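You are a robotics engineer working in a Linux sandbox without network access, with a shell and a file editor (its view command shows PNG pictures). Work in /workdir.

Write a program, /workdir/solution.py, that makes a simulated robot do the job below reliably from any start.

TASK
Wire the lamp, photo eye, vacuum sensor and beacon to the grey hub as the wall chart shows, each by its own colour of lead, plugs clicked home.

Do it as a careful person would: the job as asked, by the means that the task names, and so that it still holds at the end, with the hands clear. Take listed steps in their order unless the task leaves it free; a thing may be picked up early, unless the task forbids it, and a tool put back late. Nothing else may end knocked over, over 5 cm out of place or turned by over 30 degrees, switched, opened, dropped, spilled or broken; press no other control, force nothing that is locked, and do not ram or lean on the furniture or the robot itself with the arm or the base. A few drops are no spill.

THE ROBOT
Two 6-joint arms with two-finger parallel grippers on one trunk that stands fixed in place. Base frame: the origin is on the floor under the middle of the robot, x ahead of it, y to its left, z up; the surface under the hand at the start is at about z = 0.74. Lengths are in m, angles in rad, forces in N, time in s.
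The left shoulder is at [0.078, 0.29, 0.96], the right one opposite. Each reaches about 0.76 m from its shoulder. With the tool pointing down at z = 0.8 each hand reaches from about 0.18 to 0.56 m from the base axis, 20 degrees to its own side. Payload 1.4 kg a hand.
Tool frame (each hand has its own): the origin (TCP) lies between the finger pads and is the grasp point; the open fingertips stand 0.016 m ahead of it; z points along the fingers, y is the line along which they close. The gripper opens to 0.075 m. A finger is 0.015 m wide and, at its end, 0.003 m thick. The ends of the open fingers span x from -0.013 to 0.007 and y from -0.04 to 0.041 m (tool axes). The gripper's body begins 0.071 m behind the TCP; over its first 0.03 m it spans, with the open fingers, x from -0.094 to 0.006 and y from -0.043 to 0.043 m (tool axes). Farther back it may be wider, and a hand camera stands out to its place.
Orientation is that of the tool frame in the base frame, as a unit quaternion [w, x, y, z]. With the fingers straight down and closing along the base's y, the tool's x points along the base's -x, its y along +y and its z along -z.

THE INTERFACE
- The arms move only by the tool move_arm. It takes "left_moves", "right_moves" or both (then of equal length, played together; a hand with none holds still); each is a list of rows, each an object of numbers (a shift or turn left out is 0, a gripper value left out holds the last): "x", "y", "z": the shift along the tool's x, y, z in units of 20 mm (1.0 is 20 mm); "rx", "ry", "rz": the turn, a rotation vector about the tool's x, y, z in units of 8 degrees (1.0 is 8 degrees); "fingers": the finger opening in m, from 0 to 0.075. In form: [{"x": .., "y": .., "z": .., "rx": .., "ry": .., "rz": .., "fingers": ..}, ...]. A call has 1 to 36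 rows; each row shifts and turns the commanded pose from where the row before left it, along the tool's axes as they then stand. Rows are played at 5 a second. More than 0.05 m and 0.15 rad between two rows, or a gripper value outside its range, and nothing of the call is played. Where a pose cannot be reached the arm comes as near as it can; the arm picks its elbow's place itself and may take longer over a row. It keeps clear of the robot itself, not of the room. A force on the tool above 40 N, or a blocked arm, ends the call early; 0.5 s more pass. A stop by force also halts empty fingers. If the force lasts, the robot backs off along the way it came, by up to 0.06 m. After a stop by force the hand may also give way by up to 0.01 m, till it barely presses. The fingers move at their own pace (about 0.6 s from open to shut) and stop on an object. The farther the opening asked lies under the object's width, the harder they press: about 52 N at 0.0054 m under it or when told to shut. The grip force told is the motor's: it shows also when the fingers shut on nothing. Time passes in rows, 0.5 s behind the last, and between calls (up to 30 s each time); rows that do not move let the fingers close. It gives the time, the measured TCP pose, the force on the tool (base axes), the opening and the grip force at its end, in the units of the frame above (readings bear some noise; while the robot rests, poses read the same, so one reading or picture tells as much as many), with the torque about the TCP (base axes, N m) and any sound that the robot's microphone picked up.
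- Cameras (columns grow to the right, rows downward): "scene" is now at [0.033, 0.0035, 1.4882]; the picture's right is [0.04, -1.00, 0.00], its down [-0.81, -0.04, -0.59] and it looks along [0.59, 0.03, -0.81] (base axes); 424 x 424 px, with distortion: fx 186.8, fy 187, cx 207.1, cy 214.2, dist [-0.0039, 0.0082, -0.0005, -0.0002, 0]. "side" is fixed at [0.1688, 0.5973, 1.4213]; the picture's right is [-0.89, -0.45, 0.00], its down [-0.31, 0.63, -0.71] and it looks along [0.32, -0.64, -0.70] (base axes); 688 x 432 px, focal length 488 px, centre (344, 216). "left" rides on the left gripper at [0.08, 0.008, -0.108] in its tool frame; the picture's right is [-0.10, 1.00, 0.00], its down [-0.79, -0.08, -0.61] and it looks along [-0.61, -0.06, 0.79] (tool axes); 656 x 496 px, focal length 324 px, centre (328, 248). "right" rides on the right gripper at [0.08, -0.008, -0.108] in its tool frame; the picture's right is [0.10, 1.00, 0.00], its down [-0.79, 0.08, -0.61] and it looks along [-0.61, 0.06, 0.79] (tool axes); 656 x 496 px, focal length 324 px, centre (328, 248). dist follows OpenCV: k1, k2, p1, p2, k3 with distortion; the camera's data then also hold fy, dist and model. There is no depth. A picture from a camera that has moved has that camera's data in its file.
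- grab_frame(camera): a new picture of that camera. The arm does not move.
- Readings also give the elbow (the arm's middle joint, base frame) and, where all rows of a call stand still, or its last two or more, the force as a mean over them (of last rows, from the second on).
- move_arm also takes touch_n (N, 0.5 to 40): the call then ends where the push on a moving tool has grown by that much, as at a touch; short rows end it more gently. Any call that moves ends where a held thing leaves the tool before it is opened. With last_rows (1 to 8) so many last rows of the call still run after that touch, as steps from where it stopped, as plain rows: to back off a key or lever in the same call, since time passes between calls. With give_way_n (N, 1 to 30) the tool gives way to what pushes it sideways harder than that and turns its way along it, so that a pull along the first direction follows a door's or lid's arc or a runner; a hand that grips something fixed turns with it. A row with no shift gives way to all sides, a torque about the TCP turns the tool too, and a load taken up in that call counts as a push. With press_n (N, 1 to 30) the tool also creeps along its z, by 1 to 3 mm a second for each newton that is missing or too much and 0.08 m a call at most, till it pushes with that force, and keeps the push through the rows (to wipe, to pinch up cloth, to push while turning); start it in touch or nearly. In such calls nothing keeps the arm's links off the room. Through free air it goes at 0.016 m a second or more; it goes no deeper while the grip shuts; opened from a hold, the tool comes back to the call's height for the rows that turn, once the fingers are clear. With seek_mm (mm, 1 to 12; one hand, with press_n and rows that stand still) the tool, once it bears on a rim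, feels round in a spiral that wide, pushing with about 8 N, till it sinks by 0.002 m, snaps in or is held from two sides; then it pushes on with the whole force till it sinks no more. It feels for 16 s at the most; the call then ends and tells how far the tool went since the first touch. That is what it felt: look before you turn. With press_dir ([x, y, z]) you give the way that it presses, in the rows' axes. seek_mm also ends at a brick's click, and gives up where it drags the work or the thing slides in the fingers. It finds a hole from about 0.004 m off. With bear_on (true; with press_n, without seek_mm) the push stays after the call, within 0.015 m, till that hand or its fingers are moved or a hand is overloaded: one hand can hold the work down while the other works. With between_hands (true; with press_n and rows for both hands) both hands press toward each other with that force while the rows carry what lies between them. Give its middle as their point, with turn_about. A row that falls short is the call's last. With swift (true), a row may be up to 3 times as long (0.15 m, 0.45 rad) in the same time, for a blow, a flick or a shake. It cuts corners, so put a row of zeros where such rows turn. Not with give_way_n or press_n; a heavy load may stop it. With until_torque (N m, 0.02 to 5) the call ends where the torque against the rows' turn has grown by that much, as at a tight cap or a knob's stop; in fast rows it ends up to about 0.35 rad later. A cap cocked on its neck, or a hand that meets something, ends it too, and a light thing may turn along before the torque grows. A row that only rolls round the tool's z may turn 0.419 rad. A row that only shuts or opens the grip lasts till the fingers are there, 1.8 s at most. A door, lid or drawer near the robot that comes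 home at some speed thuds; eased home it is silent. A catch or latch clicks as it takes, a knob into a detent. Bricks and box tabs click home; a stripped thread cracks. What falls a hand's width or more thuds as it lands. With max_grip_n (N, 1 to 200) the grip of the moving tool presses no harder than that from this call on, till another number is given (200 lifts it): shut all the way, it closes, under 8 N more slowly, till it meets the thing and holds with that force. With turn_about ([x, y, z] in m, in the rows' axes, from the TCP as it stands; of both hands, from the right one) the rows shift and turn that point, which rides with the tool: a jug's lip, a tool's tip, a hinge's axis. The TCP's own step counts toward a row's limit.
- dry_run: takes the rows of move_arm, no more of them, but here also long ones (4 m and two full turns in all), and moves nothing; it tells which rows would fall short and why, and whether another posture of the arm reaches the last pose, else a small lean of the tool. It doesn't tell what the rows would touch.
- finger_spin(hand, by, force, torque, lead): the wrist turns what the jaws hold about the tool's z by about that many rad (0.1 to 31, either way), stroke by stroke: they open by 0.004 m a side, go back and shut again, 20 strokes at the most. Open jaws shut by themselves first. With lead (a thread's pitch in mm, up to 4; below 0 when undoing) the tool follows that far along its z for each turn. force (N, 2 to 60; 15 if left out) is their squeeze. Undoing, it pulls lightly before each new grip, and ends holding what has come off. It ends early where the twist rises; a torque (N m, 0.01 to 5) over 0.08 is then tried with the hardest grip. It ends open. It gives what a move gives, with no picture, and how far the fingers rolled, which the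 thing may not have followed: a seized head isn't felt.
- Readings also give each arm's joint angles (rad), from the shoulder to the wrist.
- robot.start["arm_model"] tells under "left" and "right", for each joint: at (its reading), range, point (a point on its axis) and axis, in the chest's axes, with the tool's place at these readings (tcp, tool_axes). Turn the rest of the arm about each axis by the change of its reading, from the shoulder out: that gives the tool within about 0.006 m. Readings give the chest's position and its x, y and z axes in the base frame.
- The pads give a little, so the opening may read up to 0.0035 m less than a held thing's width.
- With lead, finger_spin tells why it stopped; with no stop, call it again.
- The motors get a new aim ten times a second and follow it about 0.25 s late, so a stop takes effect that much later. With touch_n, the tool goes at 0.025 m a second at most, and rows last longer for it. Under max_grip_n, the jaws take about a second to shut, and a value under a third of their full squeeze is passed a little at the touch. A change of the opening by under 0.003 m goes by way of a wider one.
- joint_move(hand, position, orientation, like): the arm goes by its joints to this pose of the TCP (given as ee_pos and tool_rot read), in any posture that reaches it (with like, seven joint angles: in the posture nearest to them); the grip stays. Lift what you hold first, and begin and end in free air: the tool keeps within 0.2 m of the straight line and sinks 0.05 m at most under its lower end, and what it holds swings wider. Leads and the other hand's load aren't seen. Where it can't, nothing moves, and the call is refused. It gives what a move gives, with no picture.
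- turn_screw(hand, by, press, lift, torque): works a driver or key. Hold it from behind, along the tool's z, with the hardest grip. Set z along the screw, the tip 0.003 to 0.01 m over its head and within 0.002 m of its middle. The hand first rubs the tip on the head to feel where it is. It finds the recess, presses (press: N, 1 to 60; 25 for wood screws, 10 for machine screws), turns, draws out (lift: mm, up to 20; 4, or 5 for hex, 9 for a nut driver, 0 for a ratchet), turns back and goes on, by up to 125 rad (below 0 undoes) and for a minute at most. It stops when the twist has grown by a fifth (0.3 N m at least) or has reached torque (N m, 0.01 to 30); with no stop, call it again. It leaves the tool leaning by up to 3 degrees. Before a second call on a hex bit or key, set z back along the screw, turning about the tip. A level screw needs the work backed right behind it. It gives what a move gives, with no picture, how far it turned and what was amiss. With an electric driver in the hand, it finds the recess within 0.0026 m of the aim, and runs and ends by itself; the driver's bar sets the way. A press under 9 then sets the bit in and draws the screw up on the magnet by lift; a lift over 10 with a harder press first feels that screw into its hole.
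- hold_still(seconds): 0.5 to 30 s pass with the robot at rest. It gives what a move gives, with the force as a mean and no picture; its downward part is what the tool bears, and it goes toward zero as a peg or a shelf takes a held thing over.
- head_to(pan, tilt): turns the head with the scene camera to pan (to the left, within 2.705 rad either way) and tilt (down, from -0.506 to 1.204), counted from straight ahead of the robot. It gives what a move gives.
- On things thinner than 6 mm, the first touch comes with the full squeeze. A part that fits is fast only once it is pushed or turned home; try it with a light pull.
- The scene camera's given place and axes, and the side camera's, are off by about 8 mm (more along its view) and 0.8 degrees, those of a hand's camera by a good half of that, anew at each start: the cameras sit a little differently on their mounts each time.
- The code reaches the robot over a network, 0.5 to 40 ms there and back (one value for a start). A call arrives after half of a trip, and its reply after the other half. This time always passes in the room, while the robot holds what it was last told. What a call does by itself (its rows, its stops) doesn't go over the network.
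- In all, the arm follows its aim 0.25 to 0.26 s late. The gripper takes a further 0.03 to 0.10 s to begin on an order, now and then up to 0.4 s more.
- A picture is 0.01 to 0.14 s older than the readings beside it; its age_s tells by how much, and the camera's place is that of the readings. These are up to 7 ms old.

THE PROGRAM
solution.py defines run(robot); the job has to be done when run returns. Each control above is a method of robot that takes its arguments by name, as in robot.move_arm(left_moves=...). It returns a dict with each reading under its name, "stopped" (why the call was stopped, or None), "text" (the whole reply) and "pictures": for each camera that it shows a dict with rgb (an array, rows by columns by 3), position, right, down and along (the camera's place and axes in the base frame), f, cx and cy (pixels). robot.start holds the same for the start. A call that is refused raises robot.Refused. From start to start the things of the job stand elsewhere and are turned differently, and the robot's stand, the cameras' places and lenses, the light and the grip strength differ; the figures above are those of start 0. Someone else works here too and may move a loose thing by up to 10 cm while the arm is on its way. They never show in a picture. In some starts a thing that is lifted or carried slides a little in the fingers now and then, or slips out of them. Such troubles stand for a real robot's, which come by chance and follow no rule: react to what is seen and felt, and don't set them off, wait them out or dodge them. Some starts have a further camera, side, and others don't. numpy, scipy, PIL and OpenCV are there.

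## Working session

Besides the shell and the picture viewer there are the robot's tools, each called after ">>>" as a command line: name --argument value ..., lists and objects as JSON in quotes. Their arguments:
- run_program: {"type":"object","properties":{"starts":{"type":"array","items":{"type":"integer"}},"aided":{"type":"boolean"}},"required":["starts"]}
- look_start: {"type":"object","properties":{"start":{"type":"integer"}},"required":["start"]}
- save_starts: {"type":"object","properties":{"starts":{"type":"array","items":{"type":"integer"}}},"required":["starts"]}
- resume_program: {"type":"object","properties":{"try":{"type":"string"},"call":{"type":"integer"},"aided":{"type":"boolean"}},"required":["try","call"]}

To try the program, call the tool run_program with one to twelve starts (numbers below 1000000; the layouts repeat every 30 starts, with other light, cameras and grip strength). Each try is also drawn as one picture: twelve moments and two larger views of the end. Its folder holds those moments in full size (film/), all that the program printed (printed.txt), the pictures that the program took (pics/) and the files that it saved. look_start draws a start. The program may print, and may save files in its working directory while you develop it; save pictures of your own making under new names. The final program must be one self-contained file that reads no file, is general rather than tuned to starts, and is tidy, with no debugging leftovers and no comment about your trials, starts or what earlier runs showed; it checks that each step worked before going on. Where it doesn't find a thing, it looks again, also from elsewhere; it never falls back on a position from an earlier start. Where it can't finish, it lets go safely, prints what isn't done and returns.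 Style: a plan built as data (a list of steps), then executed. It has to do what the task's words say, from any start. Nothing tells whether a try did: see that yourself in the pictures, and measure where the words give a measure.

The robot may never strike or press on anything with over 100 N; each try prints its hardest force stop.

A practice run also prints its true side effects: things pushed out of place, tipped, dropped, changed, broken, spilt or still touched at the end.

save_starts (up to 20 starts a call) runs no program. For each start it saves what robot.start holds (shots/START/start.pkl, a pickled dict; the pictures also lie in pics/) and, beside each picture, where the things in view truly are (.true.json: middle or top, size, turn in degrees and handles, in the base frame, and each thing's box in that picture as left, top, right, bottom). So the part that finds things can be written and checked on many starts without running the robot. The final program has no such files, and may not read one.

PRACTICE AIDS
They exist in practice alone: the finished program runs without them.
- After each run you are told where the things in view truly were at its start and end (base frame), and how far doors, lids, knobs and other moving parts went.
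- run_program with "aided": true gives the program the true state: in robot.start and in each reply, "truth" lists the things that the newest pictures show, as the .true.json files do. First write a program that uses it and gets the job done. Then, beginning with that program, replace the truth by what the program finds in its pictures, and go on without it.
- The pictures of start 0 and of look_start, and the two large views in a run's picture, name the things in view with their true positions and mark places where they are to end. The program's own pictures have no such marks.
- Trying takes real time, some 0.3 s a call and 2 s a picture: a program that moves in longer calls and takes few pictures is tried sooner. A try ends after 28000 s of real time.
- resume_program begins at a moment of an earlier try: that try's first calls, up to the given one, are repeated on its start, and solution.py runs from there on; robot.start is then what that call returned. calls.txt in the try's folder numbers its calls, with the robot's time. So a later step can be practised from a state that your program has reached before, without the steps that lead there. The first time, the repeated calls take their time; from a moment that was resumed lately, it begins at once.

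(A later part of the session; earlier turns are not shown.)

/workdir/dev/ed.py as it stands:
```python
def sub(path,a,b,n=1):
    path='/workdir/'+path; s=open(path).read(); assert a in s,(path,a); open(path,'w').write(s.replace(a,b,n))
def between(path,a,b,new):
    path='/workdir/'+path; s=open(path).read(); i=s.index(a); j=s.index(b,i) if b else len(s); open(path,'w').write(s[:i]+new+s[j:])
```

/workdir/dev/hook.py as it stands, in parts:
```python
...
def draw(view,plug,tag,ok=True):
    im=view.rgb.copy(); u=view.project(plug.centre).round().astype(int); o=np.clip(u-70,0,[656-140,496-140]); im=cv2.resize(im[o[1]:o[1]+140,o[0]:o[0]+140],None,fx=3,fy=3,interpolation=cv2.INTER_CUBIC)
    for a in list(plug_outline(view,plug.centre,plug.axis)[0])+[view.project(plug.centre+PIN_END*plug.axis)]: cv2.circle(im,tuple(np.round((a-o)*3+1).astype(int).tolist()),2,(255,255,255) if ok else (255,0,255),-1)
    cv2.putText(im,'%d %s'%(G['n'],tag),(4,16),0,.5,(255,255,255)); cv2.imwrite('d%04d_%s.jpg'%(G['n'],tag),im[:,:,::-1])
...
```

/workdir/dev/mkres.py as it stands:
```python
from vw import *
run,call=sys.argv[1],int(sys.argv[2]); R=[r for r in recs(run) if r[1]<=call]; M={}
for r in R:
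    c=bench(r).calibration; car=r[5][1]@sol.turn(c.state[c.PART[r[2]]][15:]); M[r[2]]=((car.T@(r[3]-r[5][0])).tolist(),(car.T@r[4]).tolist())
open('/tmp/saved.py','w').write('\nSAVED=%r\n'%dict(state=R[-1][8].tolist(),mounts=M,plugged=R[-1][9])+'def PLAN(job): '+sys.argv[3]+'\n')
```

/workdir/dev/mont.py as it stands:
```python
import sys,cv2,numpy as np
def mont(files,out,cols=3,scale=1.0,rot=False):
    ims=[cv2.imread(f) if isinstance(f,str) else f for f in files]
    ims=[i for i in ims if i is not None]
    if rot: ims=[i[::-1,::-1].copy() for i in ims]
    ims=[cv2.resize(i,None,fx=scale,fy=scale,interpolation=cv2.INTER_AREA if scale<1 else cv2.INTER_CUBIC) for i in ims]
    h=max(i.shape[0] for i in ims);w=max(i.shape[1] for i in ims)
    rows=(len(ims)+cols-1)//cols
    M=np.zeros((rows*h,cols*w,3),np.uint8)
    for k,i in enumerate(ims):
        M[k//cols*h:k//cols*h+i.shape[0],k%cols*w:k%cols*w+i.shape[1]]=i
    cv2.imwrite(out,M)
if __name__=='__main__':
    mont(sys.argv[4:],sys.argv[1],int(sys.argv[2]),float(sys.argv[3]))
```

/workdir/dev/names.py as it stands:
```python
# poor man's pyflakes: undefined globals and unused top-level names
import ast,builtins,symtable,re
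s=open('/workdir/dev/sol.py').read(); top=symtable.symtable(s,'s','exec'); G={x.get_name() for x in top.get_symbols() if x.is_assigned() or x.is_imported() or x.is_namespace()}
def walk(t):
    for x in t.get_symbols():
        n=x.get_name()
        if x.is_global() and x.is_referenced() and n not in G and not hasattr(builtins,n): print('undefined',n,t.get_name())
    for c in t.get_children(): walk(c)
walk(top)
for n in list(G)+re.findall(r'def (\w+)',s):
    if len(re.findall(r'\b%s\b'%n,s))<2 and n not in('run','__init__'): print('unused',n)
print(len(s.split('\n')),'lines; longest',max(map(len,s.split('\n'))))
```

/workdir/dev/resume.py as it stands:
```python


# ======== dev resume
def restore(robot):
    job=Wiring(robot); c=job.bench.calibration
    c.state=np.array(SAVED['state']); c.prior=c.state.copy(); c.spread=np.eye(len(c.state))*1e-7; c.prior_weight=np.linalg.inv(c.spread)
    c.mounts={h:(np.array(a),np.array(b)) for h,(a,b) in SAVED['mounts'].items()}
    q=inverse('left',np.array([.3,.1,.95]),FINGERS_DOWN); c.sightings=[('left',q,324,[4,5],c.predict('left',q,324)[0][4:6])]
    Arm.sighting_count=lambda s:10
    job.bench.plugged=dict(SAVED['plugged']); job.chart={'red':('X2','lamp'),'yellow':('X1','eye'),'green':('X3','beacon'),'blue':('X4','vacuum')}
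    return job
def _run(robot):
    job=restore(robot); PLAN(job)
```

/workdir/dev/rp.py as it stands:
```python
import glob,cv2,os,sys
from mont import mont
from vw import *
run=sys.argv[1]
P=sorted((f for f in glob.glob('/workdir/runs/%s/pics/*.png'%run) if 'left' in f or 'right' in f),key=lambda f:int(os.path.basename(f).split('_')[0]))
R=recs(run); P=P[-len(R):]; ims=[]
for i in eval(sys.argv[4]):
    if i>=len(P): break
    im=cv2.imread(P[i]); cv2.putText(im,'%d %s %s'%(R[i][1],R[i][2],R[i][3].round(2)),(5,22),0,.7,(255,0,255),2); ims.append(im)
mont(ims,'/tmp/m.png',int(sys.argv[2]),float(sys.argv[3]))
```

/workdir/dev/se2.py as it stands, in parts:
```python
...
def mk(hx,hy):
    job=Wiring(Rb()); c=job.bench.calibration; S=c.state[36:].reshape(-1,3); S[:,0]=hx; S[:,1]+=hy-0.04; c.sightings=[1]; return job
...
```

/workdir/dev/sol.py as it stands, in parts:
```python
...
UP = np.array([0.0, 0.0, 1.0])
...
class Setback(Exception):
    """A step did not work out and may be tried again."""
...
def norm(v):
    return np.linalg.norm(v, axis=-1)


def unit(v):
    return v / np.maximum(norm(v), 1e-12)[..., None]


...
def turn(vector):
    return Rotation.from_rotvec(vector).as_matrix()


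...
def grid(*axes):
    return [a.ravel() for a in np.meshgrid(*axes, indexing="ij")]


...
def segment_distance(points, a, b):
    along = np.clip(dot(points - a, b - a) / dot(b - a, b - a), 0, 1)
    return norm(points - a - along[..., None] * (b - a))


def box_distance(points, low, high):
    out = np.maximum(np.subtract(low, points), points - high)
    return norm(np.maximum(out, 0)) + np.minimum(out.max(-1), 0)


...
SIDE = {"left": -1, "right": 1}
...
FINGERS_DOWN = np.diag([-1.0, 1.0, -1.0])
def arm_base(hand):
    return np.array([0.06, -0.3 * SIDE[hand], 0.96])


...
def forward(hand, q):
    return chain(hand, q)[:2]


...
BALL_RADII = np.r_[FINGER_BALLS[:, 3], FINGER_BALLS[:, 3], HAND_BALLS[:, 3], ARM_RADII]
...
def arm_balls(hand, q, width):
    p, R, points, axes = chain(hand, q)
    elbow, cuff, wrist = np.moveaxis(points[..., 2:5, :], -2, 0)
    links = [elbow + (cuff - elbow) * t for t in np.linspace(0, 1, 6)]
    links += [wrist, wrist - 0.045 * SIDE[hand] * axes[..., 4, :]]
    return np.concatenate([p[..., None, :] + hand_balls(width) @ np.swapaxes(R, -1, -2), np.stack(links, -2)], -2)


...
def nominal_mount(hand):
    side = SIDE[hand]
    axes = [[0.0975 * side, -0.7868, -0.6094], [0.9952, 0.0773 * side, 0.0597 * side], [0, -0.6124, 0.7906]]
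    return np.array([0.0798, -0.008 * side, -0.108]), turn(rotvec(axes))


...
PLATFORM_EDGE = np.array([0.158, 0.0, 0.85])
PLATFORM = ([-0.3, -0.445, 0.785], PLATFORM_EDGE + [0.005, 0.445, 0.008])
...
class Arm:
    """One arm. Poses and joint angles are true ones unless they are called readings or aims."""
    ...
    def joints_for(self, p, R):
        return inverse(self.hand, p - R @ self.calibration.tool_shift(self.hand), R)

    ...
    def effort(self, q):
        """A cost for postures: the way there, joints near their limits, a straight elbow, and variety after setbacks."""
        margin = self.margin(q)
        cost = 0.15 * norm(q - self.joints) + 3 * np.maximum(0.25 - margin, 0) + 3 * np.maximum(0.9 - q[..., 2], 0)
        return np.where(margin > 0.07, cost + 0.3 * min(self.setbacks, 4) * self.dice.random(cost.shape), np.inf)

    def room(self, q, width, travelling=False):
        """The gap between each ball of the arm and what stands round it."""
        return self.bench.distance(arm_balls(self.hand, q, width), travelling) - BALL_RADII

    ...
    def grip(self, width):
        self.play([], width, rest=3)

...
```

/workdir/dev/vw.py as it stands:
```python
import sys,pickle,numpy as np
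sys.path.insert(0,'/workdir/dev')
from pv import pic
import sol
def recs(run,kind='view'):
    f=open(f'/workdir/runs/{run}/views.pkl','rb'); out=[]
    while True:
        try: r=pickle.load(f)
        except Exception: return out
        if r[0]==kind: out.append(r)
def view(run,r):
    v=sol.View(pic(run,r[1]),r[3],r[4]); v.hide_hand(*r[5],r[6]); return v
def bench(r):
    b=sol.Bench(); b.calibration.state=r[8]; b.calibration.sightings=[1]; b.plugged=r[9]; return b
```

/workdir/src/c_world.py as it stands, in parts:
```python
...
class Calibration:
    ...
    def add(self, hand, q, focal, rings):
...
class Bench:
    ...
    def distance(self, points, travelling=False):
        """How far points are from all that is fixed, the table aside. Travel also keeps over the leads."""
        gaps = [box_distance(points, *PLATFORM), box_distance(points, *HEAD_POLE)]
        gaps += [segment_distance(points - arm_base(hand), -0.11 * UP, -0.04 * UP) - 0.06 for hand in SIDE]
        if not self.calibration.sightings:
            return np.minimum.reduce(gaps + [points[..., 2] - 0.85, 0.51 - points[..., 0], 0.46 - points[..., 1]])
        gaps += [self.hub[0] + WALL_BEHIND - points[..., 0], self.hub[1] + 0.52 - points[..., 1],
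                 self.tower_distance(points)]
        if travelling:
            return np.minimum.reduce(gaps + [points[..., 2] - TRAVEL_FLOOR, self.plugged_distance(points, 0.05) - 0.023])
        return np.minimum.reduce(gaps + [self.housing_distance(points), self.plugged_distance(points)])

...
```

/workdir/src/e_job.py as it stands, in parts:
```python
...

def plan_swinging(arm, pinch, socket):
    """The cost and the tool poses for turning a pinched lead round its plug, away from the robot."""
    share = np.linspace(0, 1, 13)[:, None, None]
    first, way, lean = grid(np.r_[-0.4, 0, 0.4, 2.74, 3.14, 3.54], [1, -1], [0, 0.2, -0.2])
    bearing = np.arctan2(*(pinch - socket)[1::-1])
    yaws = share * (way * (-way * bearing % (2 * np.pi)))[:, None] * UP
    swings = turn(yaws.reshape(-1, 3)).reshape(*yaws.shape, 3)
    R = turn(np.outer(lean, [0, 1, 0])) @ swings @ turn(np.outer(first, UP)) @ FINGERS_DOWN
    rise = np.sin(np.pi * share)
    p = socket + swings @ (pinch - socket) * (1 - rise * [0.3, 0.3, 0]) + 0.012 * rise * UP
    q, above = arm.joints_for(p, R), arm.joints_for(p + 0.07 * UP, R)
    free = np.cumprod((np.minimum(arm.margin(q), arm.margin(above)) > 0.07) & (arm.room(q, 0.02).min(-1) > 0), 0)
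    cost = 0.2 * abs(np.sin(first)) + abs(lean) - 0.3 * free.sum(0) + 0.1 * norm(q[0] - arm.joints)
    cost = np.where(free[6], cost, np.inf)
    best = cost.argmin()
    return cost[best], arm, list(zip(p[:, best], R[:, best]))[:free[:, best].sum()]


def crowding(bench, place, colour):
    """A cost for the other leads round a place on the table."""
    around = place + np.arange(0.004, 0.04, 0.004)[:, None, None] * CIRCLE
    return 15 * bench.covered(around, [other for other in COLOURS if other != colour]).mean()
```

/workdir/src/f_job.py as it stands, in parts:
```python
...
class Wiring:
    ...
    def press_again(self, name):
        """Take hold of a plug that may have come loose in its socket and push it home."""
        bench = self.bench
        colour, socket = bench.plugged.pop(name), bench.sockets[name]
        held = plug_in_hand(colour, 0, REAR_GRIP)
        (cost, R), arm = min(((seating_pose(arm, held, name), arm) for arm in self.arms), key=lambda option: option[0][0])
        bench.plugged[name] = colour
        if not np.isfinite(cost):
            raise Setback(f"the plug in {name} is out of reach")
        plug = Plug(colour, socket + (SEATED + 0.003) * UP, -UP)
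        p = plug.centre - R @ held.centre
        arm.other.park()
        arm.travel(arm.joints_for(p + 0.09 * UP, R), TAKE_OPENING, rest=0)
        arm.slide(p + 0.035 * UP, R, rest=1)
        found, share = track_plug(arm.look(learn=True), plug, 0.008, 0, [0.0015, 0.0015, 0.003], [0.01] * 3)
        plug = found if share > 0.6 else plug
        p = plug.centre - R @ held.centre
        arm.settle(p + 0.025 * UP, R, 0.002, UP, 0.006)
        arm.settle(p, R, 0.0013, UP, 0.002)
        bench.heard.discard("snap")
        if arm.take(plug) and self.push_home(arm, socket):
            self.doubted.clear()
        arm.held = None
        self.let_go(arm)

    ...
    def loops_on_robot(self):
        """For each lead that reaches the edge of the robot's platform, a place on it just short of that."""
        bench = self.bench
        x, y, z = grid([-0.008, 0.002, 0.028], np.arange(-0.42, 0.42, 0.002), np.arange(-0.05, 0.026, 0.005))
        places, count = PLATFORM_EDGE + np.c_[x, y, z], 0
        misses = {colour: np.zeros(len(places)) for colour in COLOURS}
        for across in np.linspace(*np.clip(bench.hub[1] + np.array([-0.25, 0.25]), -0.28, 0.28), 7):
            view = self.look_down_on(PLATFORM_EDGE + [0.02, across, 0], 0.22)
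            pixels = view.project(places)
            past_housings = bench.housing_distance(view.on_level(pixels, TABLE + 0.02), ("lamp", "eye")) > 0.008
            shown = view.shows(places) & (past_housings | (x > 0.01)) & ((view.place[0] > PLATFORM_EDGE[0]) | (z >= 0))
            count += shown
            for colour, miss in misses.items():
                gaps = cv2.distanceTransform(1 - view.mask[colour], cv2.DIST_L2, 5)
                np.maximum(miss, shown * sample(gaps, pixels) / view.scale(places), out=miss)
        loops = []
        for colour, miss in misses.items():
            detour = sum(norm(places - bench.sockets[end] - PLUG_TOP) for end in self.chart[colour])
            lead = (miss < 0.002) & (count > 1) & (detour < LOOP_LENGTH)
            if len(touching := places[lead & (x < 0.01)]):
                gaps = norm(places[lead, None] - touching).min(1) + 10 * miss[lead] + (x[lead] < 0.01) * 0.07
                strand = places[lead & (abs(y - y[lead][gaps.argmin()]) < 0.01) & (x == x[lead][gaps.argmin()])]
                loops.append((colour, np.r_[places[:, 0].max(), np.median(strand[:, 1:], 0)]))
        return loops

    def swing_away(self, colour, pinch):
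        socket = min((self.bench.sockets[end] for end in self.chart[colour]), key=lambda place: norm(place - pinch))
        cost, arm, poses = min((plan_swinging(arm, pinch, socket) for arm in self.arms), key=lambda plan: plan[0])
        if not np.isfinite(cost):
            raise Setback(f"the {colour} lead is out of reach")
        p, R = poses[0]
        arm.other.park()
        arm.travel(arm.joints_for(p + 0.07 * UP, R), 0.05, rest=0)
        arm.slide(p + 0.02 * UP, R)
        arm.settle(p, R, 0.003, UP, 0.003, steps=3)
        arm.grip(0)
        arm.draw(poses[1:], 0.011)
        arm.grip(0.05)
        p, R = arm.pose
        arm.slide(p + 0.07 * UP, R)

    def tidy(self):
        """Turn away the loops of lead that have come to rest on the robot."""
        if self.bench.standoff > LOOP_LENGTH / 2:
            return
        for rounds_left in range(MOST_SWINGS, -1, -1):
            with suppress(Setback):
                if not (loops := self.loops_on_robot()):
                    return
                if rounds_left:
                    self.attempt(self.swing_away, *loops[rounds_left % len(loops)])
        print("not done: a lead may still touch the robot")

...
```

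View /tmp/m.png

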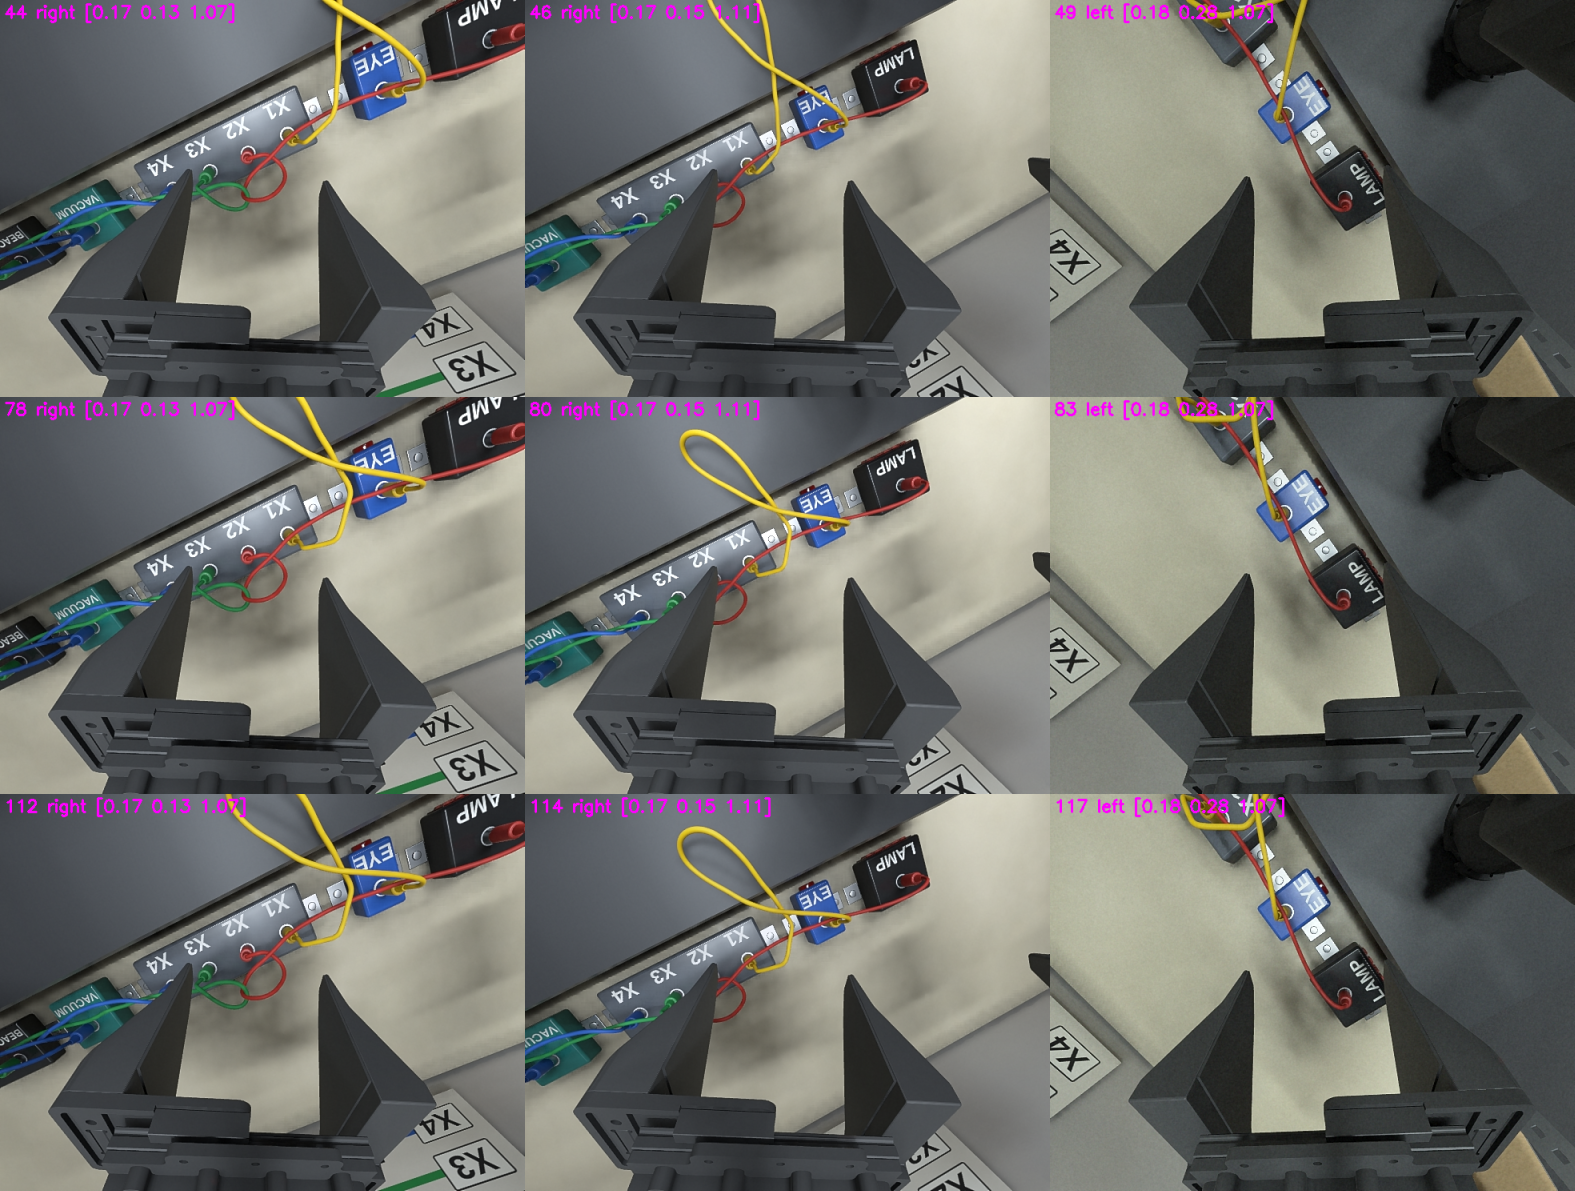

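```bash
cd /workdir/dev; cat > e.py <<'E'
from ed import *
between('src/f_job.py','            if len(touching :=','        return loops','''            if len(touching := places[lead & (x < 0.01)]):
                strands = places[lead & (x > 0.01)]
                strands = strands[norm(strands[:, None] - touching).min(1) < 0.05]
                for way, choice in itertools.product((1, -1), [strands if len(strands) else touching]):
                    strand = choice[way * choice[:, 1] > (way * choice[:, 1]).max() - 0.016]
                    loops.append((colour, np.array([places[:, 0].max(), *np.median(strand[:, 1:], 0)])))
''')
sub('src/f_job.py','"""For each lead that reaches the edge of the robot\'s platform, a place on it just short of that."""','"""For each lead that reaches the edge of the robot\'s platform, a place on either strand just short of that."""')
sub('src/f_job.py','''    def swing_away(self, colour, pinch):
''','''    def swing_away(self, colour, strand):
        pinch = np.minimum(strand - 0.004 * UP, [np.inf, np.inf, PLATFORM_EDGE[2]])
''')
E
python3 e.py; ./build.sh; python3 names.py; python3 mkres.py 018_start47 793 "job.execute([('tidy',),('stand_clear',)])"; echo "MOST_SWINGS=6" >> /tmp/saved.py; cd ..; dev/build.sh dev/hook.py dev/resume.py /tmp/saved.py
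```

```text
1803 lines; longest 129
```

>>> resume_program --try "018_start47" --call 793 --aided true

```text
start 47: the program ran to its end; ended at 1265 s after 176 calls; force stops 0; side effects: yellow lead is still touched; picture: runs/026_start47/film.png
truly, at the start (base frame, m): yellow lead middle [0.291, -0.187, 0.742]; yellow plug middle [0.341, -0.064, 0.747], turned -27.0 degrees; yellow plug middle [0.301, -0.05, 0.747], turned -76.0 degrees; red lead middle [0.317, 0.305, 0.742]; red plug middle [0.343, 0.172, 0.747], turned 23.0 degrees; red plug middle [0.3, 0.173, 0.747], turned 28.0 degrees; green lead middle [0.345, 0.178, 0.743]; green plug middle [0.33, 0.039, 0.747], turned -10.0 degrees; green plug middle [0.293, 0.059, 0.747], turned -9.0 degrees; blue lead middle [0.444, -0.15, 0.742]; blue plug middle [0.453, -0.015, 0.747], turned -8.0 degrees; blue plug middle [0.411, -0.019, 0.747], turned -164.0 degrees
truly, at the end (base frame, m): yellow lead middle [0.176, 0.181, 0.858]; yellow plug middle [0.226, 0.255, 0.798], turned -110.0 degrees; yellow plug middle [0.225, 0.145, 0.789], turned -44.0 degrees; red lead middle [0.23, 0.192, 0.831]; red plug middle [0.224, 0.095, 0.789], turned -57.0 degrees; red plug middle [0.225, 0.368, 0.797], turned 103.0 degrees; green lead middle [0.219, -0.053, 0.827]; green plug middle [0.225, 0.044, 0.788], turned 74.0 degrees; green plug middle [0.225, -0.236, 0.787], turned -174.0 degrees; blue lead middle [0.209, -0.114, 0.829]; blue plug middle [0.225, -0.12, 0.792], turned -13.0 degrees; blue plug middle [0.225, -0.005, 0.788], turned -31.0 degrees
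```

```bash
cd /workdir; cut -c1-170 runs/026_start47/log.txt | head -n -5
```

```text
   0     0     2  > tidy
  15  1063    27    on robot ('yellow', array([186., 246., 870.])) ('yellow', array([186., 158., 845.]))
  15  1063    27    > swing_away yellow [0.186 0.246 0.87 ]
  18  1069    35      TEXT ["left hand out of reach, approached as far as the arm can: row 2 (row 2: the arm would meet the robot's body; short by 0.007 m and 0.0 rad)"]
setback: the left arm cannot go on
  18  1069    35    > recover
  34  1085    58    on robot ('yellow', array([186., 246., 870.])) ('yellow', array([186., 156., 850.]))
  34  1085    58    > swing_away yellow [0.186 0.156 0.85 ]
  38  1090    65      grip left w 1.7 F [-0.1  0.1  0.7] at [0.186 0.155 0.847] z [ 0.02 -0.   -1.  ]
  50  1104    85      draw [-2.4 -0.6 -5.5] left 12 of 12 at [0.254 0.149 0.852] x [0.79 0.61 0.01] F [ 0.1  1.1 -0.1]
  68  1129   121    on robot ('yellow', array([186., 234., 870.])) ('yellow', array([186., 194., 860.]))
  68  1129   121    > swing_away yellow [0.186 0.234 0.87 ]
  71  1135   128      TEXT ["left hand out of reach, approached as far as the arm can: row 4 (row 4: the arm would meet the robot's body; short by 0.004 m and 0.0 rad)"]
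setback: the left arm cannot go on
  71  1135   128    > recover
  87  1152   154    on robot ('yellow', array([186., 240., 855.])) ('yellow', array([186., 192., 855.]))
  87  1152   154    > swing_away yellow [0.186 0.192 0.855]
  91  1160   163      grip left w 1.7 F [ 0.2 -0.4  0.6] at [0.185 0.193 0.85 ] z [ 0.01 -0.   -1.  ]
 103  1171   178      draw [ 0.1 -2.8 -9.7] left 12 of 12 at [0.272 0.151 0.86 ] x [0.57 0.82 0.01] F [-0.4  0.8  0. ]
 121  1195   212    on robot ('yellow', array([186., 214., 865.])) ('yellow', array([186., 188., 860.]))
 121  1195   212    > swing_away yellow [0.186 0.214 0.865]
 125  1203   221      grip left w 0.0 F [-0.1 -0.5  1.1] at [0.185 0.214 0.851] z [-0.19 -0.01 -0.98]
 137  1214   234      draw [-3.   4.3 -7.7] left 12 of 12 at [0.275 0.254 0.857] x [ 0.22 -0.98 -0.03] F [ 2.6  0.6 -1.7]
 155  1238   266    on robot ('yellow', array([186., 208., 860.])) ('yellow', array([186., 204., 855.]))
 155  1238   266    > swing_away yellow [0.186 0.204 0.855]
 158  1243   272      TEXT ["left hand out of reach, approached as far as the arm can: row 2 (row 2: the arm would meet the robot's body; short by 0.006 m and 0.0 rad)"]
setback: the left arm cannot go on
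 158  1243   272    > recover
 174  1261   298    on robot ('yellow', array([186., 214., 855.])) ('yellow', array([186., 200., 855.]))
not done: a lead may still touch the robot
 176  1265   302  END [] {'X2': 'red', 'lamp': 'red', 'X3': 'green', 'beacon': 'green', 'X1': 'yellow', 'eye': 'yellow', 'X4': 'blue', 'vacuum': 'blue'}
```

```bash
cd /workdir/dev; cat > se4.py <<'E'
from se2 import *
import glob
def gap(hand,q,top):
    b=arm_balls(hand,q,0.03); d=segment_distance(b-arm_base(hand),-0.11*UP,top*UP)-BALL_RADII; return d.min(-1),d.argmin(-1)
W=np.loadtxt('../runs/026_start47/wrench.txt')
for n in (17,18,37,70,71,90,124,157,158):
    r=W[W[:,0]==n][0]; q=r[9:15]; p,R=forward('left',q); print(n,p.round(3),R[:,0],R[:,2],'cam',p+R@nominal_mount('left')[0],[(t,'%.3f %d'%gap('left',q,t)) for t in (-0.04,0.03)])
for f in sorted(glob.glob('../runs/0*/wrench.txt')):
    W=np.loadtxt(f,ndmin=2)
    if W.shape[1]<15: continue
    print(f[8:20],[sorted(gap(h,W[W[:,1]==SIDE[h]][:,9:15],0.03)[0].round(3).tolist())[:3] for h in SIDE if (W[:,1]==SIDE[h]).any()])
E
python3 se4.py 2>/dev/null
```

```text
17 [0.19 0.24 0.87] [-0.89  0.43  0.16] [-0.2  -0.05 -0.98] cam [0.14 0.29 0.99] [(-0.04, '0.082 43'), (0.03, '0.048 43')]
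18 [0.18 0.25 0.85] [-0.88  0.43  0.18] [-0.22 -0.03 -0.98] cam [0.14 0.29 0.97] [(-0.04, '0.064 43'), (0.03, '0.044 43')]
37 [0.18 0.15 0.84] [-0.94 -0.33  0.04] [-0.03 -0.03 -1.  ] cam [0.1  0.14 0.95] [(-0.04, '0.145 38'), (0.03, '0.145 38')]
70 [0.19 0.23 0.87] [-0.89  0.43  0.16] [-0.2  -0.05 -0.98] cam [0.14 0.27 0.99] [(-0.04, '0.085 43'), (0.03, '0.052 43')]
71 [0.18 0.23 0.84] [-0.88  0.44  0.18] [-0.22 -0.03 -0.98] cam [0.14 0.28 0.96] [(-0.04, '0.066 43'), (0.03, '0.048 43')]
90 [0.18 0.19 0.84] [-1.    0.05  0.03] [-0.03 -0.03 -1.  ] cam [0.1  0.21 0.95] [(-0.04, '0.088 43'), (0.03, '0.079 43')]
124 [0.18 0.21 0.84] [-0.88  0.44  0.19] [-0.23 -0.03 -0.97] cam [0.14 0.26 0.96] [(-0.04, '0.073 43'), (0.03, '0.056 43')]
157 [0.19 0.2  0.87] [-0.9   0.43 -0.01] [-0.01 -0.05 -1.  ] cam [0.12 0.24 0.98] [(-0.04, '0.075 43'), (0.03, '0.049 43')]
158 [0.18 0.2  0.84] [-0.9   0.44  0.01] [-0.03 -0.03 -1.  ] cam [0.12 0.25 0.95] [(-0.04, '0.055 43'), (0.03, '0.043 43')]
011_start0/w [[0.089, 0.095, 0.102], [0.122, 0.13, 0.132]]
013_start0/w [[0.126, 0.127, 0.141], [0.13, 0.147, 0.15]]
013_start1/w [[0.08, 0.08, 0.08], [0.109, 0.111, 0.112]]
013_start10/ [[0.086, 0.093, 0.15], [0.147, 0.147, 0.147]]
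013_start13/ [[0.115, 0.147, 0.15], [0.072, 0.084, 0.085]]
017_start34/ [[0.115, 0.15, 0.15], [0.127, 0.129, 0.15]]
018_start47/ [[0.111, 0.113, 0.113], [0.111, 0.113, 0.114]]
018_start58/ [[0.147, 0.148, 0.148], [0.139, 0.15, 0.151]]
019_start47/ [[0.128, 0.128, 0.128], [0.119, 0.119, 0.119]]
020_start47/ [[0.114, 0.175, 0.191]]
021_start47/ [[0.047, 0.047, 0.047], [0.127, 0.127, 0.127]]
022_start47/ [[0.076, 0.076, 0.076], [0.07, 0.07, 0.07]]
023_start47/ [[0.092, 0.133, 0.17], [0.076, 0.127, 0.15]]
024_start47/ [[0.099, 0.099, 0.099], [0.128, 0.128, 0.15]]
025_start47/ [[0.05, 0.05, 0.055], [0.128, 0.128, 0.128]]
026_start47/ [[0.043, 0.044, 0.048], [0.128, 0.128, 0.128]]
```

```bash
cd /workdir/dev; cp ../src/e_job.py /tmp/e_job_swing.py; cp ../src/f_job.py /tmp/f_job_swing.py; cat > e.py <<'E'
from ed import *
sub('src/c_world.py','-0.11 * UP, -0.04 * UP) - 0.06 for','-0.11 * UP, 0.03 * UP) - 0.056 for')
between('src/e_job.py','def plan_swinging(','def crowding(','''def plan_drawing(arm, pinch):
    """The cost and the tool poses for drawing a lead from the robot's platform over the row and down behind it."""
    hub = arm.bench.hub
    x = np.arange(pinch[0], hub[0] + 0.15, 0.008)
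    z = np.interp(x, [x[0], x[2], hub[0] + 0.015, hub[0] + 0.06], [pinch[2], *hub[2] + np.array([0.085, 0.085, 0.05])])
    p = np.c_[x, pinch[1] + 0 * x, z]
    yaw, lean = grid(np.add.outer([0, np.pi], [0, 0.35, -0.35, 0.7, -0.7]).ravel(), [0, 0.2, 0.4])
    R = turn(np.outer(lean, [0, 1, 0])) @ turn(np.outer(yaw, UP)) @ FINGERS_DOWN
    q = arm.joints_for(np.r_[p, p + 0.07 * UP][:, None], R)
    cost = np.where(arm.room(q[0], 0.05).min(-1) > 0, arm.effort(q).max(0) + abs(np.sin(yaw)) + lean, np.inf)
    return cost.min(), arm, [(place, R[cost.argmin()]) for place in p]


''')
between('src/f_job.py','    def swing_away(','        if not np.isfinite(cost):\n            raise Setback(f"the {colour} lead is out','''    def draw_away(self, colour, strand):
        pinch = np.minimum(strand - 0.004 * UP, [np.inf, np.inf, PLATFORM_EDGE[2] - 0.003])
        cost, arm, poses = min((plan_drawing(arm, pinch) for arm in self.arms), key=lambda plan: plan[0])
''')
sub('src/f_job.py','self.swing_away','self.draw_away'); sub('src/f_job.py','MOST_SWINGS','MOST_DRAWS',5); sub('dev/hook.py','swing_away','draw_away')
sub('src/f_job.py','''        arm.draw(poses[1:], 0.011)
''','''        arm.draw(poses[1:], 0.008)
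''')
E
python3 e.py; ./build.sh; python3 names.py; cat > se3.py <<'E'
from se2 import *
Arm.sighting_count=lambda s:10
for hx in (0.205,0.22,0.27):
  job=mk(hx,0.0)
  for z in (0.81,0.847):
    print(hx,z,[ '%.2f:'%y+'/'.join('%.1f'%r[0] for r in [plan_drawing(a,np.array([0.186,y,z])) for a in job.arms]) for y in np.arange(0,0.4,0.05)])
E
python3 se3.py; python3 mkres.py 018_start47 793 "job.execute([('tidy',),('stand_clear',)])"; echo "MOST_DRAWS=5" >> /tmp/saved.py; cd ..; dev/build.sh dev/hook.py dev/resume.py /tmp/saved.py
```

```text
1797 lines; longest 129
0.205 0.81 ['0.00:1.2/1.3', '0.05:0.7/inf', '0.10:0.2/inf', '0.15:0.2/inf', '0.20:0.2/inf', '0.25:0.5/inf', '0.30:1.0/inf', '0.35:0.6/inf']
0.205 0.847 ['0.00:1.2/1.3', '0.05:0.7/inf', '0.10:0.1/inf', '0.15:0.1/inf', '0.20:0.2/inf', '0.25:0.5/inf', '0.30:1.0/inf', '0.35:0.6/inf']
0.22 0.81 ['0.00:inf/inf', '0.05:0.7/inf', '0.10:0.2/inf', '0.15:0.2/inf', '0.20:0.2/inf', '0.25:0.5/inf', '0.30:inf/inf', '0.35:0.6/inf']
0.22 0.847 ['0.00:inf/inf', '0.05:0.7/inf', '0.10:0.1/inf', '0.15:0.1/inf', '0.20:0.2/inf', '0.25:0.5/inf', '0.30:inf/inf', '0.35:0.6/inf']
0.27 0.81 ['0.00:inf/inf', '0.05:inf/inf', '0.10:0.2/inf', '0.15:0.2/inf', '0.20:0.2/inf', '0.25:0.5/inf', '0.30:inf/inf', '0.35:0.6/inf']
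0.27 0.847 ['0.00:inf/inf', '0.05:inf/inf', '0.10:0.1/inf', '0.15:0.1/inf', '0.20:0.2/inf', '0.25:0.5/inf', '0.30:inf/inf', '0.35:0.6/inf']
```

>>> resume_program --try "018_start47" --call 793 --aided true

```text
start 47: the program ran to its end; ended at 1209 s after 133 calls; force stops 0; side effects: yellow lead is still touched; picture: runs/027_start47/film.png
truly, at the start (base frame, m): yellow lead middle [0.291, -0.187, 0.742]; yellow plug middle [0.341, -0.064, 0.747], turned -27.0 degrees; yellow plug middle [0.301, -0.05, 0.747], turned -76.0 degrees; red lead middle [0.317, 0.305, 0.742]; red plug middle [0.343, 0.172, 0.747], turned 23.0 degrees; red plug middle [0.3, 0.173, 0.747], turned 28.0 degrees; green lead middle [0.345, 0.178, 0.743]; green plug middle [0.33, 0.039, 0.747], turned -10.0 degrees; green plug middle [0.293, 0.059, 0.747], turned -9.0 degrees; blue lead middle [0.444, -0.15, 0.742]; blue plug middle [0.453, -0.015, 0.747], turned -8.0 degrees; blue plug middle [0.411, -0.019, 0.747], turned -164.0 degrees
truly, at the end (base frame, m): yellow lead middle [0.157, 0.192, 0.862]; yellow plug middle [0.225, 0.255, 0.798], turned -110.0 degrees; yellow plug middle [0.226, 0.146, 0.79], turned -46.0 degrees; red lead middle [0.23, 0.192, 0.83]; red plug middle [0.224, 0.095, 0.789], turned -57.0 degrees; red plug middle [0.225, 0.368, 0.797], turned 103.0 degrees; green lead middle [0.219, -0.052, 0.827]; green plug middle [0.225, 0.044, 0.788], turned 74.0 degrees; blue lead middle [0.209, -0.114, 0.829]; blue plug middle [0.225, -0.12, 0.792], turned -13.0 degrees; blue plug middle [0.225, -0.005, 0.788], turned -31.0 degrees
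```

```bash
cd /workdir; cut -c1-170 runs/027_start47/log.txt | head -n -5
```

```text
   0     0     2  > tidy
  15  1064    27    on robot ('yellow', array([186., 246., 870.])) ('yellow', array([186., 158., 850.]))
  15  1064    27    > draw_away yellow [0.186 0.158 0.85 ]
  19  1070    35      grip left w 1.5 F [-0.3 -0.4  0.4] at [0.186 0.159 0.847] z [ 0.01 -0.   -1.  ]
  24  1074    40      draw [10.5  0.   1.8] left 4 of 22 at [0.216 0.158 0.855] x [-1.   -0.01  0.04] F [-3.6  0.  -6.5]
  42  1096    73    on robot ('yellow', array([186., 244., 870.])) ('yellow', array([186., 160., 850.]))
  42  1096    73    > draw_away yellow [0.186 0.244 0.87 ]
  45  1101    80      TEXT ["left hand out of reach, approached as far as the arm can: row 4 (row 4: the arm would meet the robot's body; short by 0.005 m and 0.0 rad)"]
setback: the left arm cannot go on
  45  1101    80    > recover
  61  1118   107    on robot ('yellow', array([186., 244., 870.])) ('yellow', array([186., 160., 855.]))
  61  1118   107    > draw_away yellow [0.186 0.16  0.855]
  65  1124   114      grip left w 1.7 F [0.2 0.2 1. ] at [0.185 0.161 0.846] z [ 0.  0. -1.]
  69  1128   118      draw [ 8.2 -0.3  1.9] left 3 of 22 at [0.21  0.16  0.855] x [-1.   -0.01  0.02] F [-2.9 -0.4 -6. ]
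  87  1149   150    on robot ('yellow', array([186., 242., 870.])) ('yellow', array([186., 162., 850.]))
  87  1149   150    > draw_away yellow [0.186 0.242 0.87 ]
  90  1154   156      TEXT ["left hand out of reach, approached as far as the arm can: row 4 (row 4: the arm would meet the robot's body; short by 0.003 m and 0.0 rad)"]
setback: the left arm cannot go on
  90  1154   156    > recover
 106  1173   184    on robot ('yellow', array([186., 242., 870.])) ('yellow', array([186., 162., 855.]))
 106  1173   184    > draw_away yellow [0.186 0.162 0.855]
 110  1180   194      grip left w 1.4 F [0.1 0.1 0.3] at [0.186 0.163 0.846] z [ 0.01 -0.   -1.  ]
 113  1182   197      draw [ 8.  -0.7  3.5] left 2 of 22 at [0.202 0.163 0.853] x [-1.   -0.02  0.02] F [-3.7 -1.4 -8.2]
 131  1204   230    on robot ('yellow', array([186., 242., 870.])) ('yellow', array([186., 164., 855.]))
not done: a lead may still touch the robot
 133  1209   238  END [] {'X2': 'red', 'lamp': 'red', 'X3': 'green', 'beacon': 'green', 'X1': 'yellow', 'eye': 'yellow', 'X4': 'blue', 'vacuum': 'blue'}
```

```bash
cd /workdir/dev; cp /tmp/e_job_swing.py ../src/e_job.py; cp /tmp/f_job_swing.py ../src/f_job.py; cat > e.py <<'E'
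from ed import *
sub('src/f_job.py','''        arm.draw(poses[1:], 0.011)
        arm.grip(0.05)
''','''        if arm.draw(poses, 0.01) == len(poses):
            p, R = poses[-1]
            outward = unit((p - socket) * [1, 1, 0])
            arm.grip(0.008)
            arm.draw([(p + s * outward - min(s, p[2] - socket[2] - 0.04) * UP, R) for s in np.arange(0.008, 0.13, 0.008)], 0.008)
        arm.grip(0.05)
''')
E
python3 e.py; ./build.sh; python3 names.py; cat > se4.py <<'E'
from se2 import *
def gap(hand,q,top):
    b=arm_balls(hand,q,0.03); d=segment_distance(b-arm_base(hand),-0.11*UP,top*UP)-BALL_RADII; return d.min(-1),d.argmin(-1)
W=np.loadtxt('../runs/027_start47/wrench.txt')
for n in (44,45,89,90):
    r=W[W[:,0]==n][0]; q=r[9:15]; p,R=forward('left',q); print(n,p.round(3),R[:,0],R[:,2],'cam',p+R@nominal_mount('left')[0],[(t,'%.3f %d'%gap('left',q,t)) for t in (-0.04,0.03)],(box_distance(arm_balls('left',q,.05),*PLATFORM)-BALL_RADII).min())
E
python3 se4.py; python3 mkres.py 018_start47 793 "job.execute([('tidy',),('stand_clear',)])"; echo "MOST_SWINGS=5" >> /tmp/saved.py; cd ..; dev/build.sh dev/hook.py dev/resume.py /tmp/saved.py
```

```text
1807 lines; longest 129
44 [0.19 0.24 0.87] [-0.98  0.04  0.19] [-0.19 -0.05 -0.98] cam [0.13 0.25 0.99] [(-0.04, '0.089 43'), (0.03, '0.057 43')] 0.017034883575496738
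45 [0.18 0.24 0.84] [-0.98  0.05  0.21] [-0.21 -0.03 -0.98] cam [0.13 0.26 0.97] [(-0.04, '0.070 43'), (0.03, '0.051 43')] 0.011441496599426951
89 [0.19 0.23 0.87] [-0.98  0.04  0.19] [-0.19 -0.05 -0.98] cam [0.13 0.25 0.99] [(-0.04, '0.090 43'), (0.03, '0.058 43')] 0.016871414838107727
90 [0.18 0.24 0.84] [-0.97  0.06  0.21] [-0.22 -0.03 -0.98] cam [0.13 0.26 0.97] [(-0.04, '0.071 43'), (0.03, '0.052 43')] 0.009168248681027561
```

>>> resume_program --try "018_start47" --call 793 --aided true

```text
start 47: the program ran to its end; ended at 1192 s after 119 calls; force stops 0; side effects: none; picture: runs/028_start47/film.png
truly, at the start (base frame, m): yellow lead middle [0.291, -0.187, 0.742]; yellow plug middle [0.341, -0.064, 0.747], turned -27.0 degrees; yellow plug middle [0.301, -0.05, 0.747], turned -76.0 degrees; red lead middle [0.317, 0.305, 0.742]; red plug middle [0.343, 0.172, 0.747], turned 23.0 degrees; red plug middle [0.3, 0.173, 0.747], turned 28.0 degrees; green lead middle [0.345, 0.178, 0.743]; green plug middle [0.33, 0.039, 0.747], turned -10.0 degrees; green plug middle [0.293, 0.059, 0.747], turned -9.0 degrees; blue lead middle [0.444, -0.15, 0.742]; blue plug middle [0.453, -0.015, 0.747], turned -8.0 degrees; blue plug middle [0.411, -0.019, 0.747], turned -164.0 degrees
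truly, at the end (base frame, m): yellow lead middle [0.229, 0.189, 0.865]; yellow plug middle [0.226, 0.254, 0.798], turned -105.0 degrees; yellow plug middle [0.225, 0.145, 0.789], turned -46.0 degrees; red lead middle [0.23, 0.191, 0.83]; red plug middle [0.226, 0.095, 0.789], turned -59.0 degrees; red plug middle [0.225, 0.369, 0.797], turned 103.0 degrees; green lead middle [0.219, -0.054, 0.827]; green plug middle [0.225, 0.044, 0.788], turned 74.0 degrees; blue lead middle [0.209, -0.114, 0.829]; blue plug middle [0.225, -0.12, 0.792], turned -13.0 degrees; blue plug middle [0.225, -0.005, 0.788], turned -31.0 degrees
```

```bash
cd /workdir; cut -c1-170 runs/028_start47/log.txt | head -n -5
```

```text
   0     0     3  > tidy
  15  1063    32    on robot ('yellow', array([186., 246., 870.])) ('yellow', array([186., 158., 850.]))
  19  1070    41    grip left w 1.9 F [-0.6 -0.5  0.3] at [0.188 0.158 0.846] z [ 0.01 -0.01 -1.  ]
  32  1082    62    draw [-1.7 -2.5 -2.1] left 13 of 13 at [0.254 0.151 0.848] x [0.76 0.65 0.01] F [ 0.7 -0.2 -1. ]
  36  1085    69    draw [ 7.1 -5.2 -4. ] left 2 of 16 at [0.269 0.154 0.826] x [ 0.77  0.64 -0.  ] F [-3.3  1.7  2.1]
  54  1110   100    on robot ('yellow', array([186., 171., 872.])) ('yellow', array([186., 171., 872.]))
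  58  1116   107    grip left w 1.5 F [0.2 0.3 1.1] at [0.186 0.17  0.851] z [ 0.   -0.01 -1.  ]
  71  1128   128    draw [  2.7 -11.2  -5.1] left 12 of 13 at [0.255 0.16  0.856] x [0.8  0.59 0.02] F [0.9 1.7 1. ]
  89  1153   155    on robot ('yellow', array([186., 168., 875.])) ('yellow', array([186., 168., 875.]))
  93  1160   164    grip left w 1.5 F [-0.1 -0.2  0.5] at [0.186 0.169 0.849] z [ 0.01 -0.   -1.  ]
  99  1166   173    draw [ 4.7 -9.9 -3.8] left 5 of 13 at [0.215 0.185 0.866] x [-0.5   0.86  0.04] F [ 0.4  3.6 -1.9]
 117  1188   192    on robot
 119  1192   194  END [] {'X2': 'red', 'lamp': 'red', 'X3': 'green', 'beacon': 'green', 'X1': 'yellow', 'eye': 'yellow', 'X4': 'blue', 'vacuum': 'blue'}
```

```bash
cd /workdir/dev; python3 rp.py 028_start47 3 0.7 '[11,12,13,18,19,20,25,26,27]'
```

```text
(no output)
```

View /tmp/m.png

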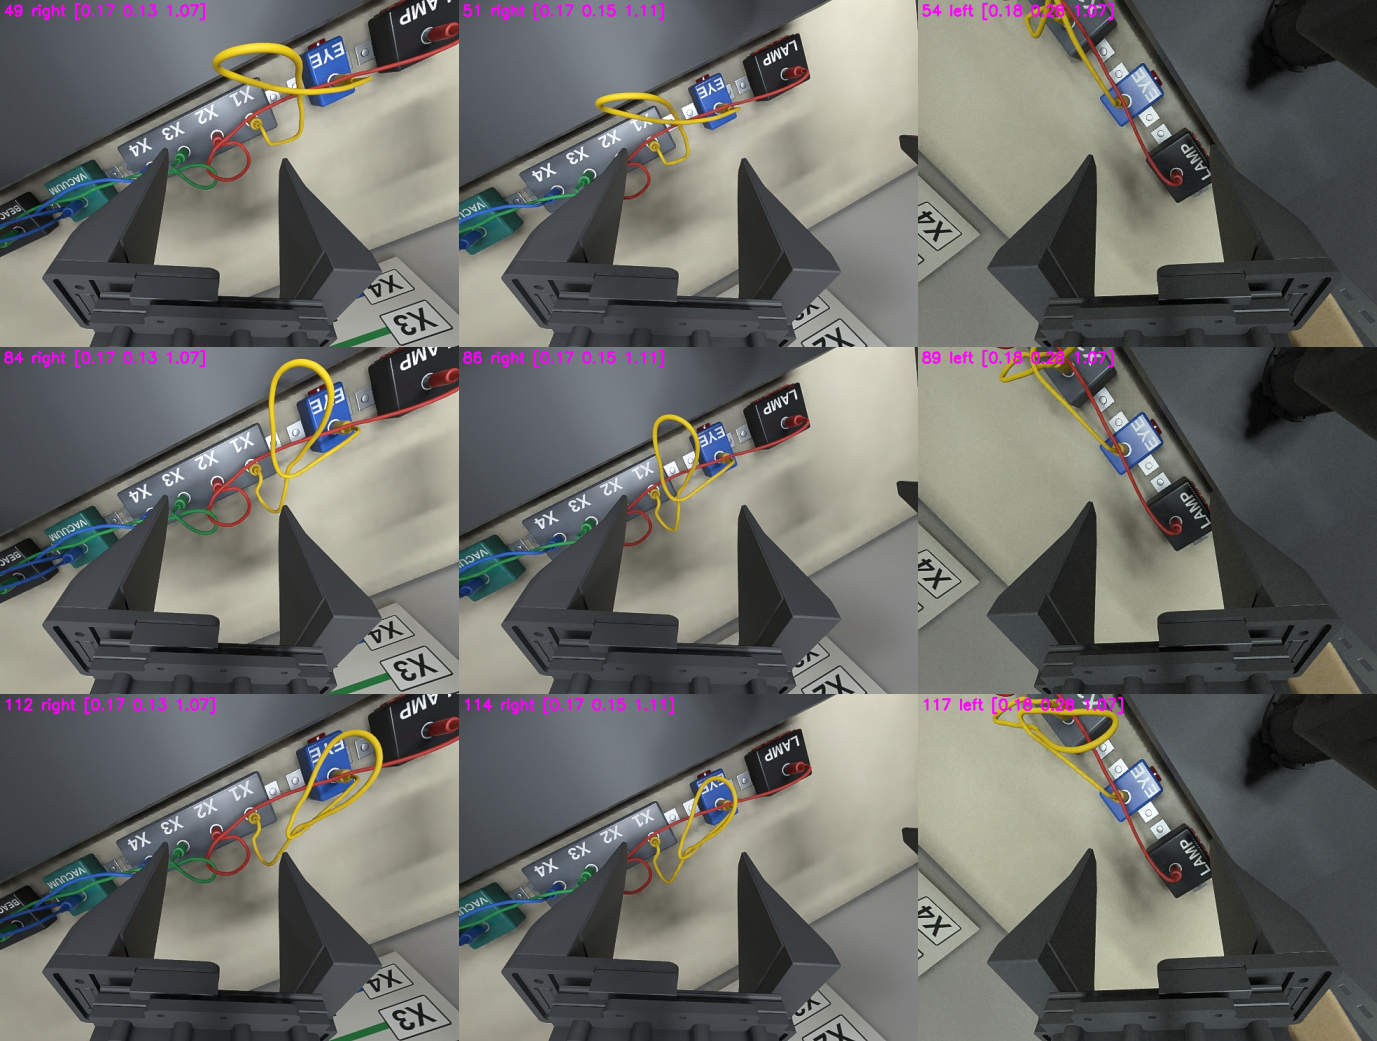

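```bash
cd /workdir/dev; cat > e.py <<'E'
from ed import *
sub('src/c_world.py','0.03 * UP) - 0.056 for','0.03 * UP) - 0.064 for')
sub('dev/hook.py','draw_away','swing_away')
E
python3 e.py; ./build.sh; python3 names.py; cp -r ../src ../src_v4; python3 mkres.py 018_start47 793 "job.doubted=['vacuum','X2','lamp']; job.execute([('secure',False),('stand_clear',)])"; cd ..; dev/build.sh dev/hook.py dev/resume.py /tmp/saved.py
```

```text
1807 lines; longest 129
```

>>> resume_program --try "018_start47" --call 793 --aided true

```text
start 47: the program ran to its end; ended at 1118 s after 47 calls; force stops 0; side effects: yellow lead is still touched; picture: runs/029_start47/film.png
truly, at the start (base frame, m): yellow lead middle [0.291, -0.187, 0.742]; yellow plug middle [0.341, -0.064, 0.747], turned -27.0 degrees; yellow plug middle [0.301, -0.05, 0.747], turned -76.0 degrees; red lead middle [0.317, 0.305, 0.742]; red plug middle [0.343, 0.172, 0.747], turned 23.0 degrees; red plug middle [0.3, 0.173, 0.747], turned 28.0 degrees; green lead middle [0.345, 0.178, 0.743]; green plug middle [0.33, 0.039, 0.747], turned -10.0 degrees; green plug middle [0.293, 0.059, 0.747], turned -9.0 degrees; blue lead middle [0.444, -0.15, 0.742]; blue plug middle [0.453, -0.015, 0.747], turned -8.0 degrees; blue plug middle [0.411, -0.019, 0.747], turned -164.0 degrees
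truly, at the end (base frame, m): yellow lead middle [0.149, 0.202, 0.864]; yellow plug middle [0.225, 0.255, 0.798], turned -110.0 degrees; yellow plug middle [0.225, 0.145, 0.788], turned -45.0 degrees; red lead middle [0.231, 0.189, 0.826]; red plug middle [0.225, 0.095, 0.789], turned -51.0 degrees; red plug middle [0.225, 0.368, 0.797], turned 106.0 degrees; green lead middle [0.219, -0.056, 0.815]; green plug middle [0.224, 0.045, 0.788], turned 74.0 degrees; blue lead middle [0.207, -0.114, 0.827]; blue plug middle [0.224, -0.12, 0.792], turned -13.0 degrees; blue plug middle [0.225, -0.005, 0.788], turned -31.0 degrees
```

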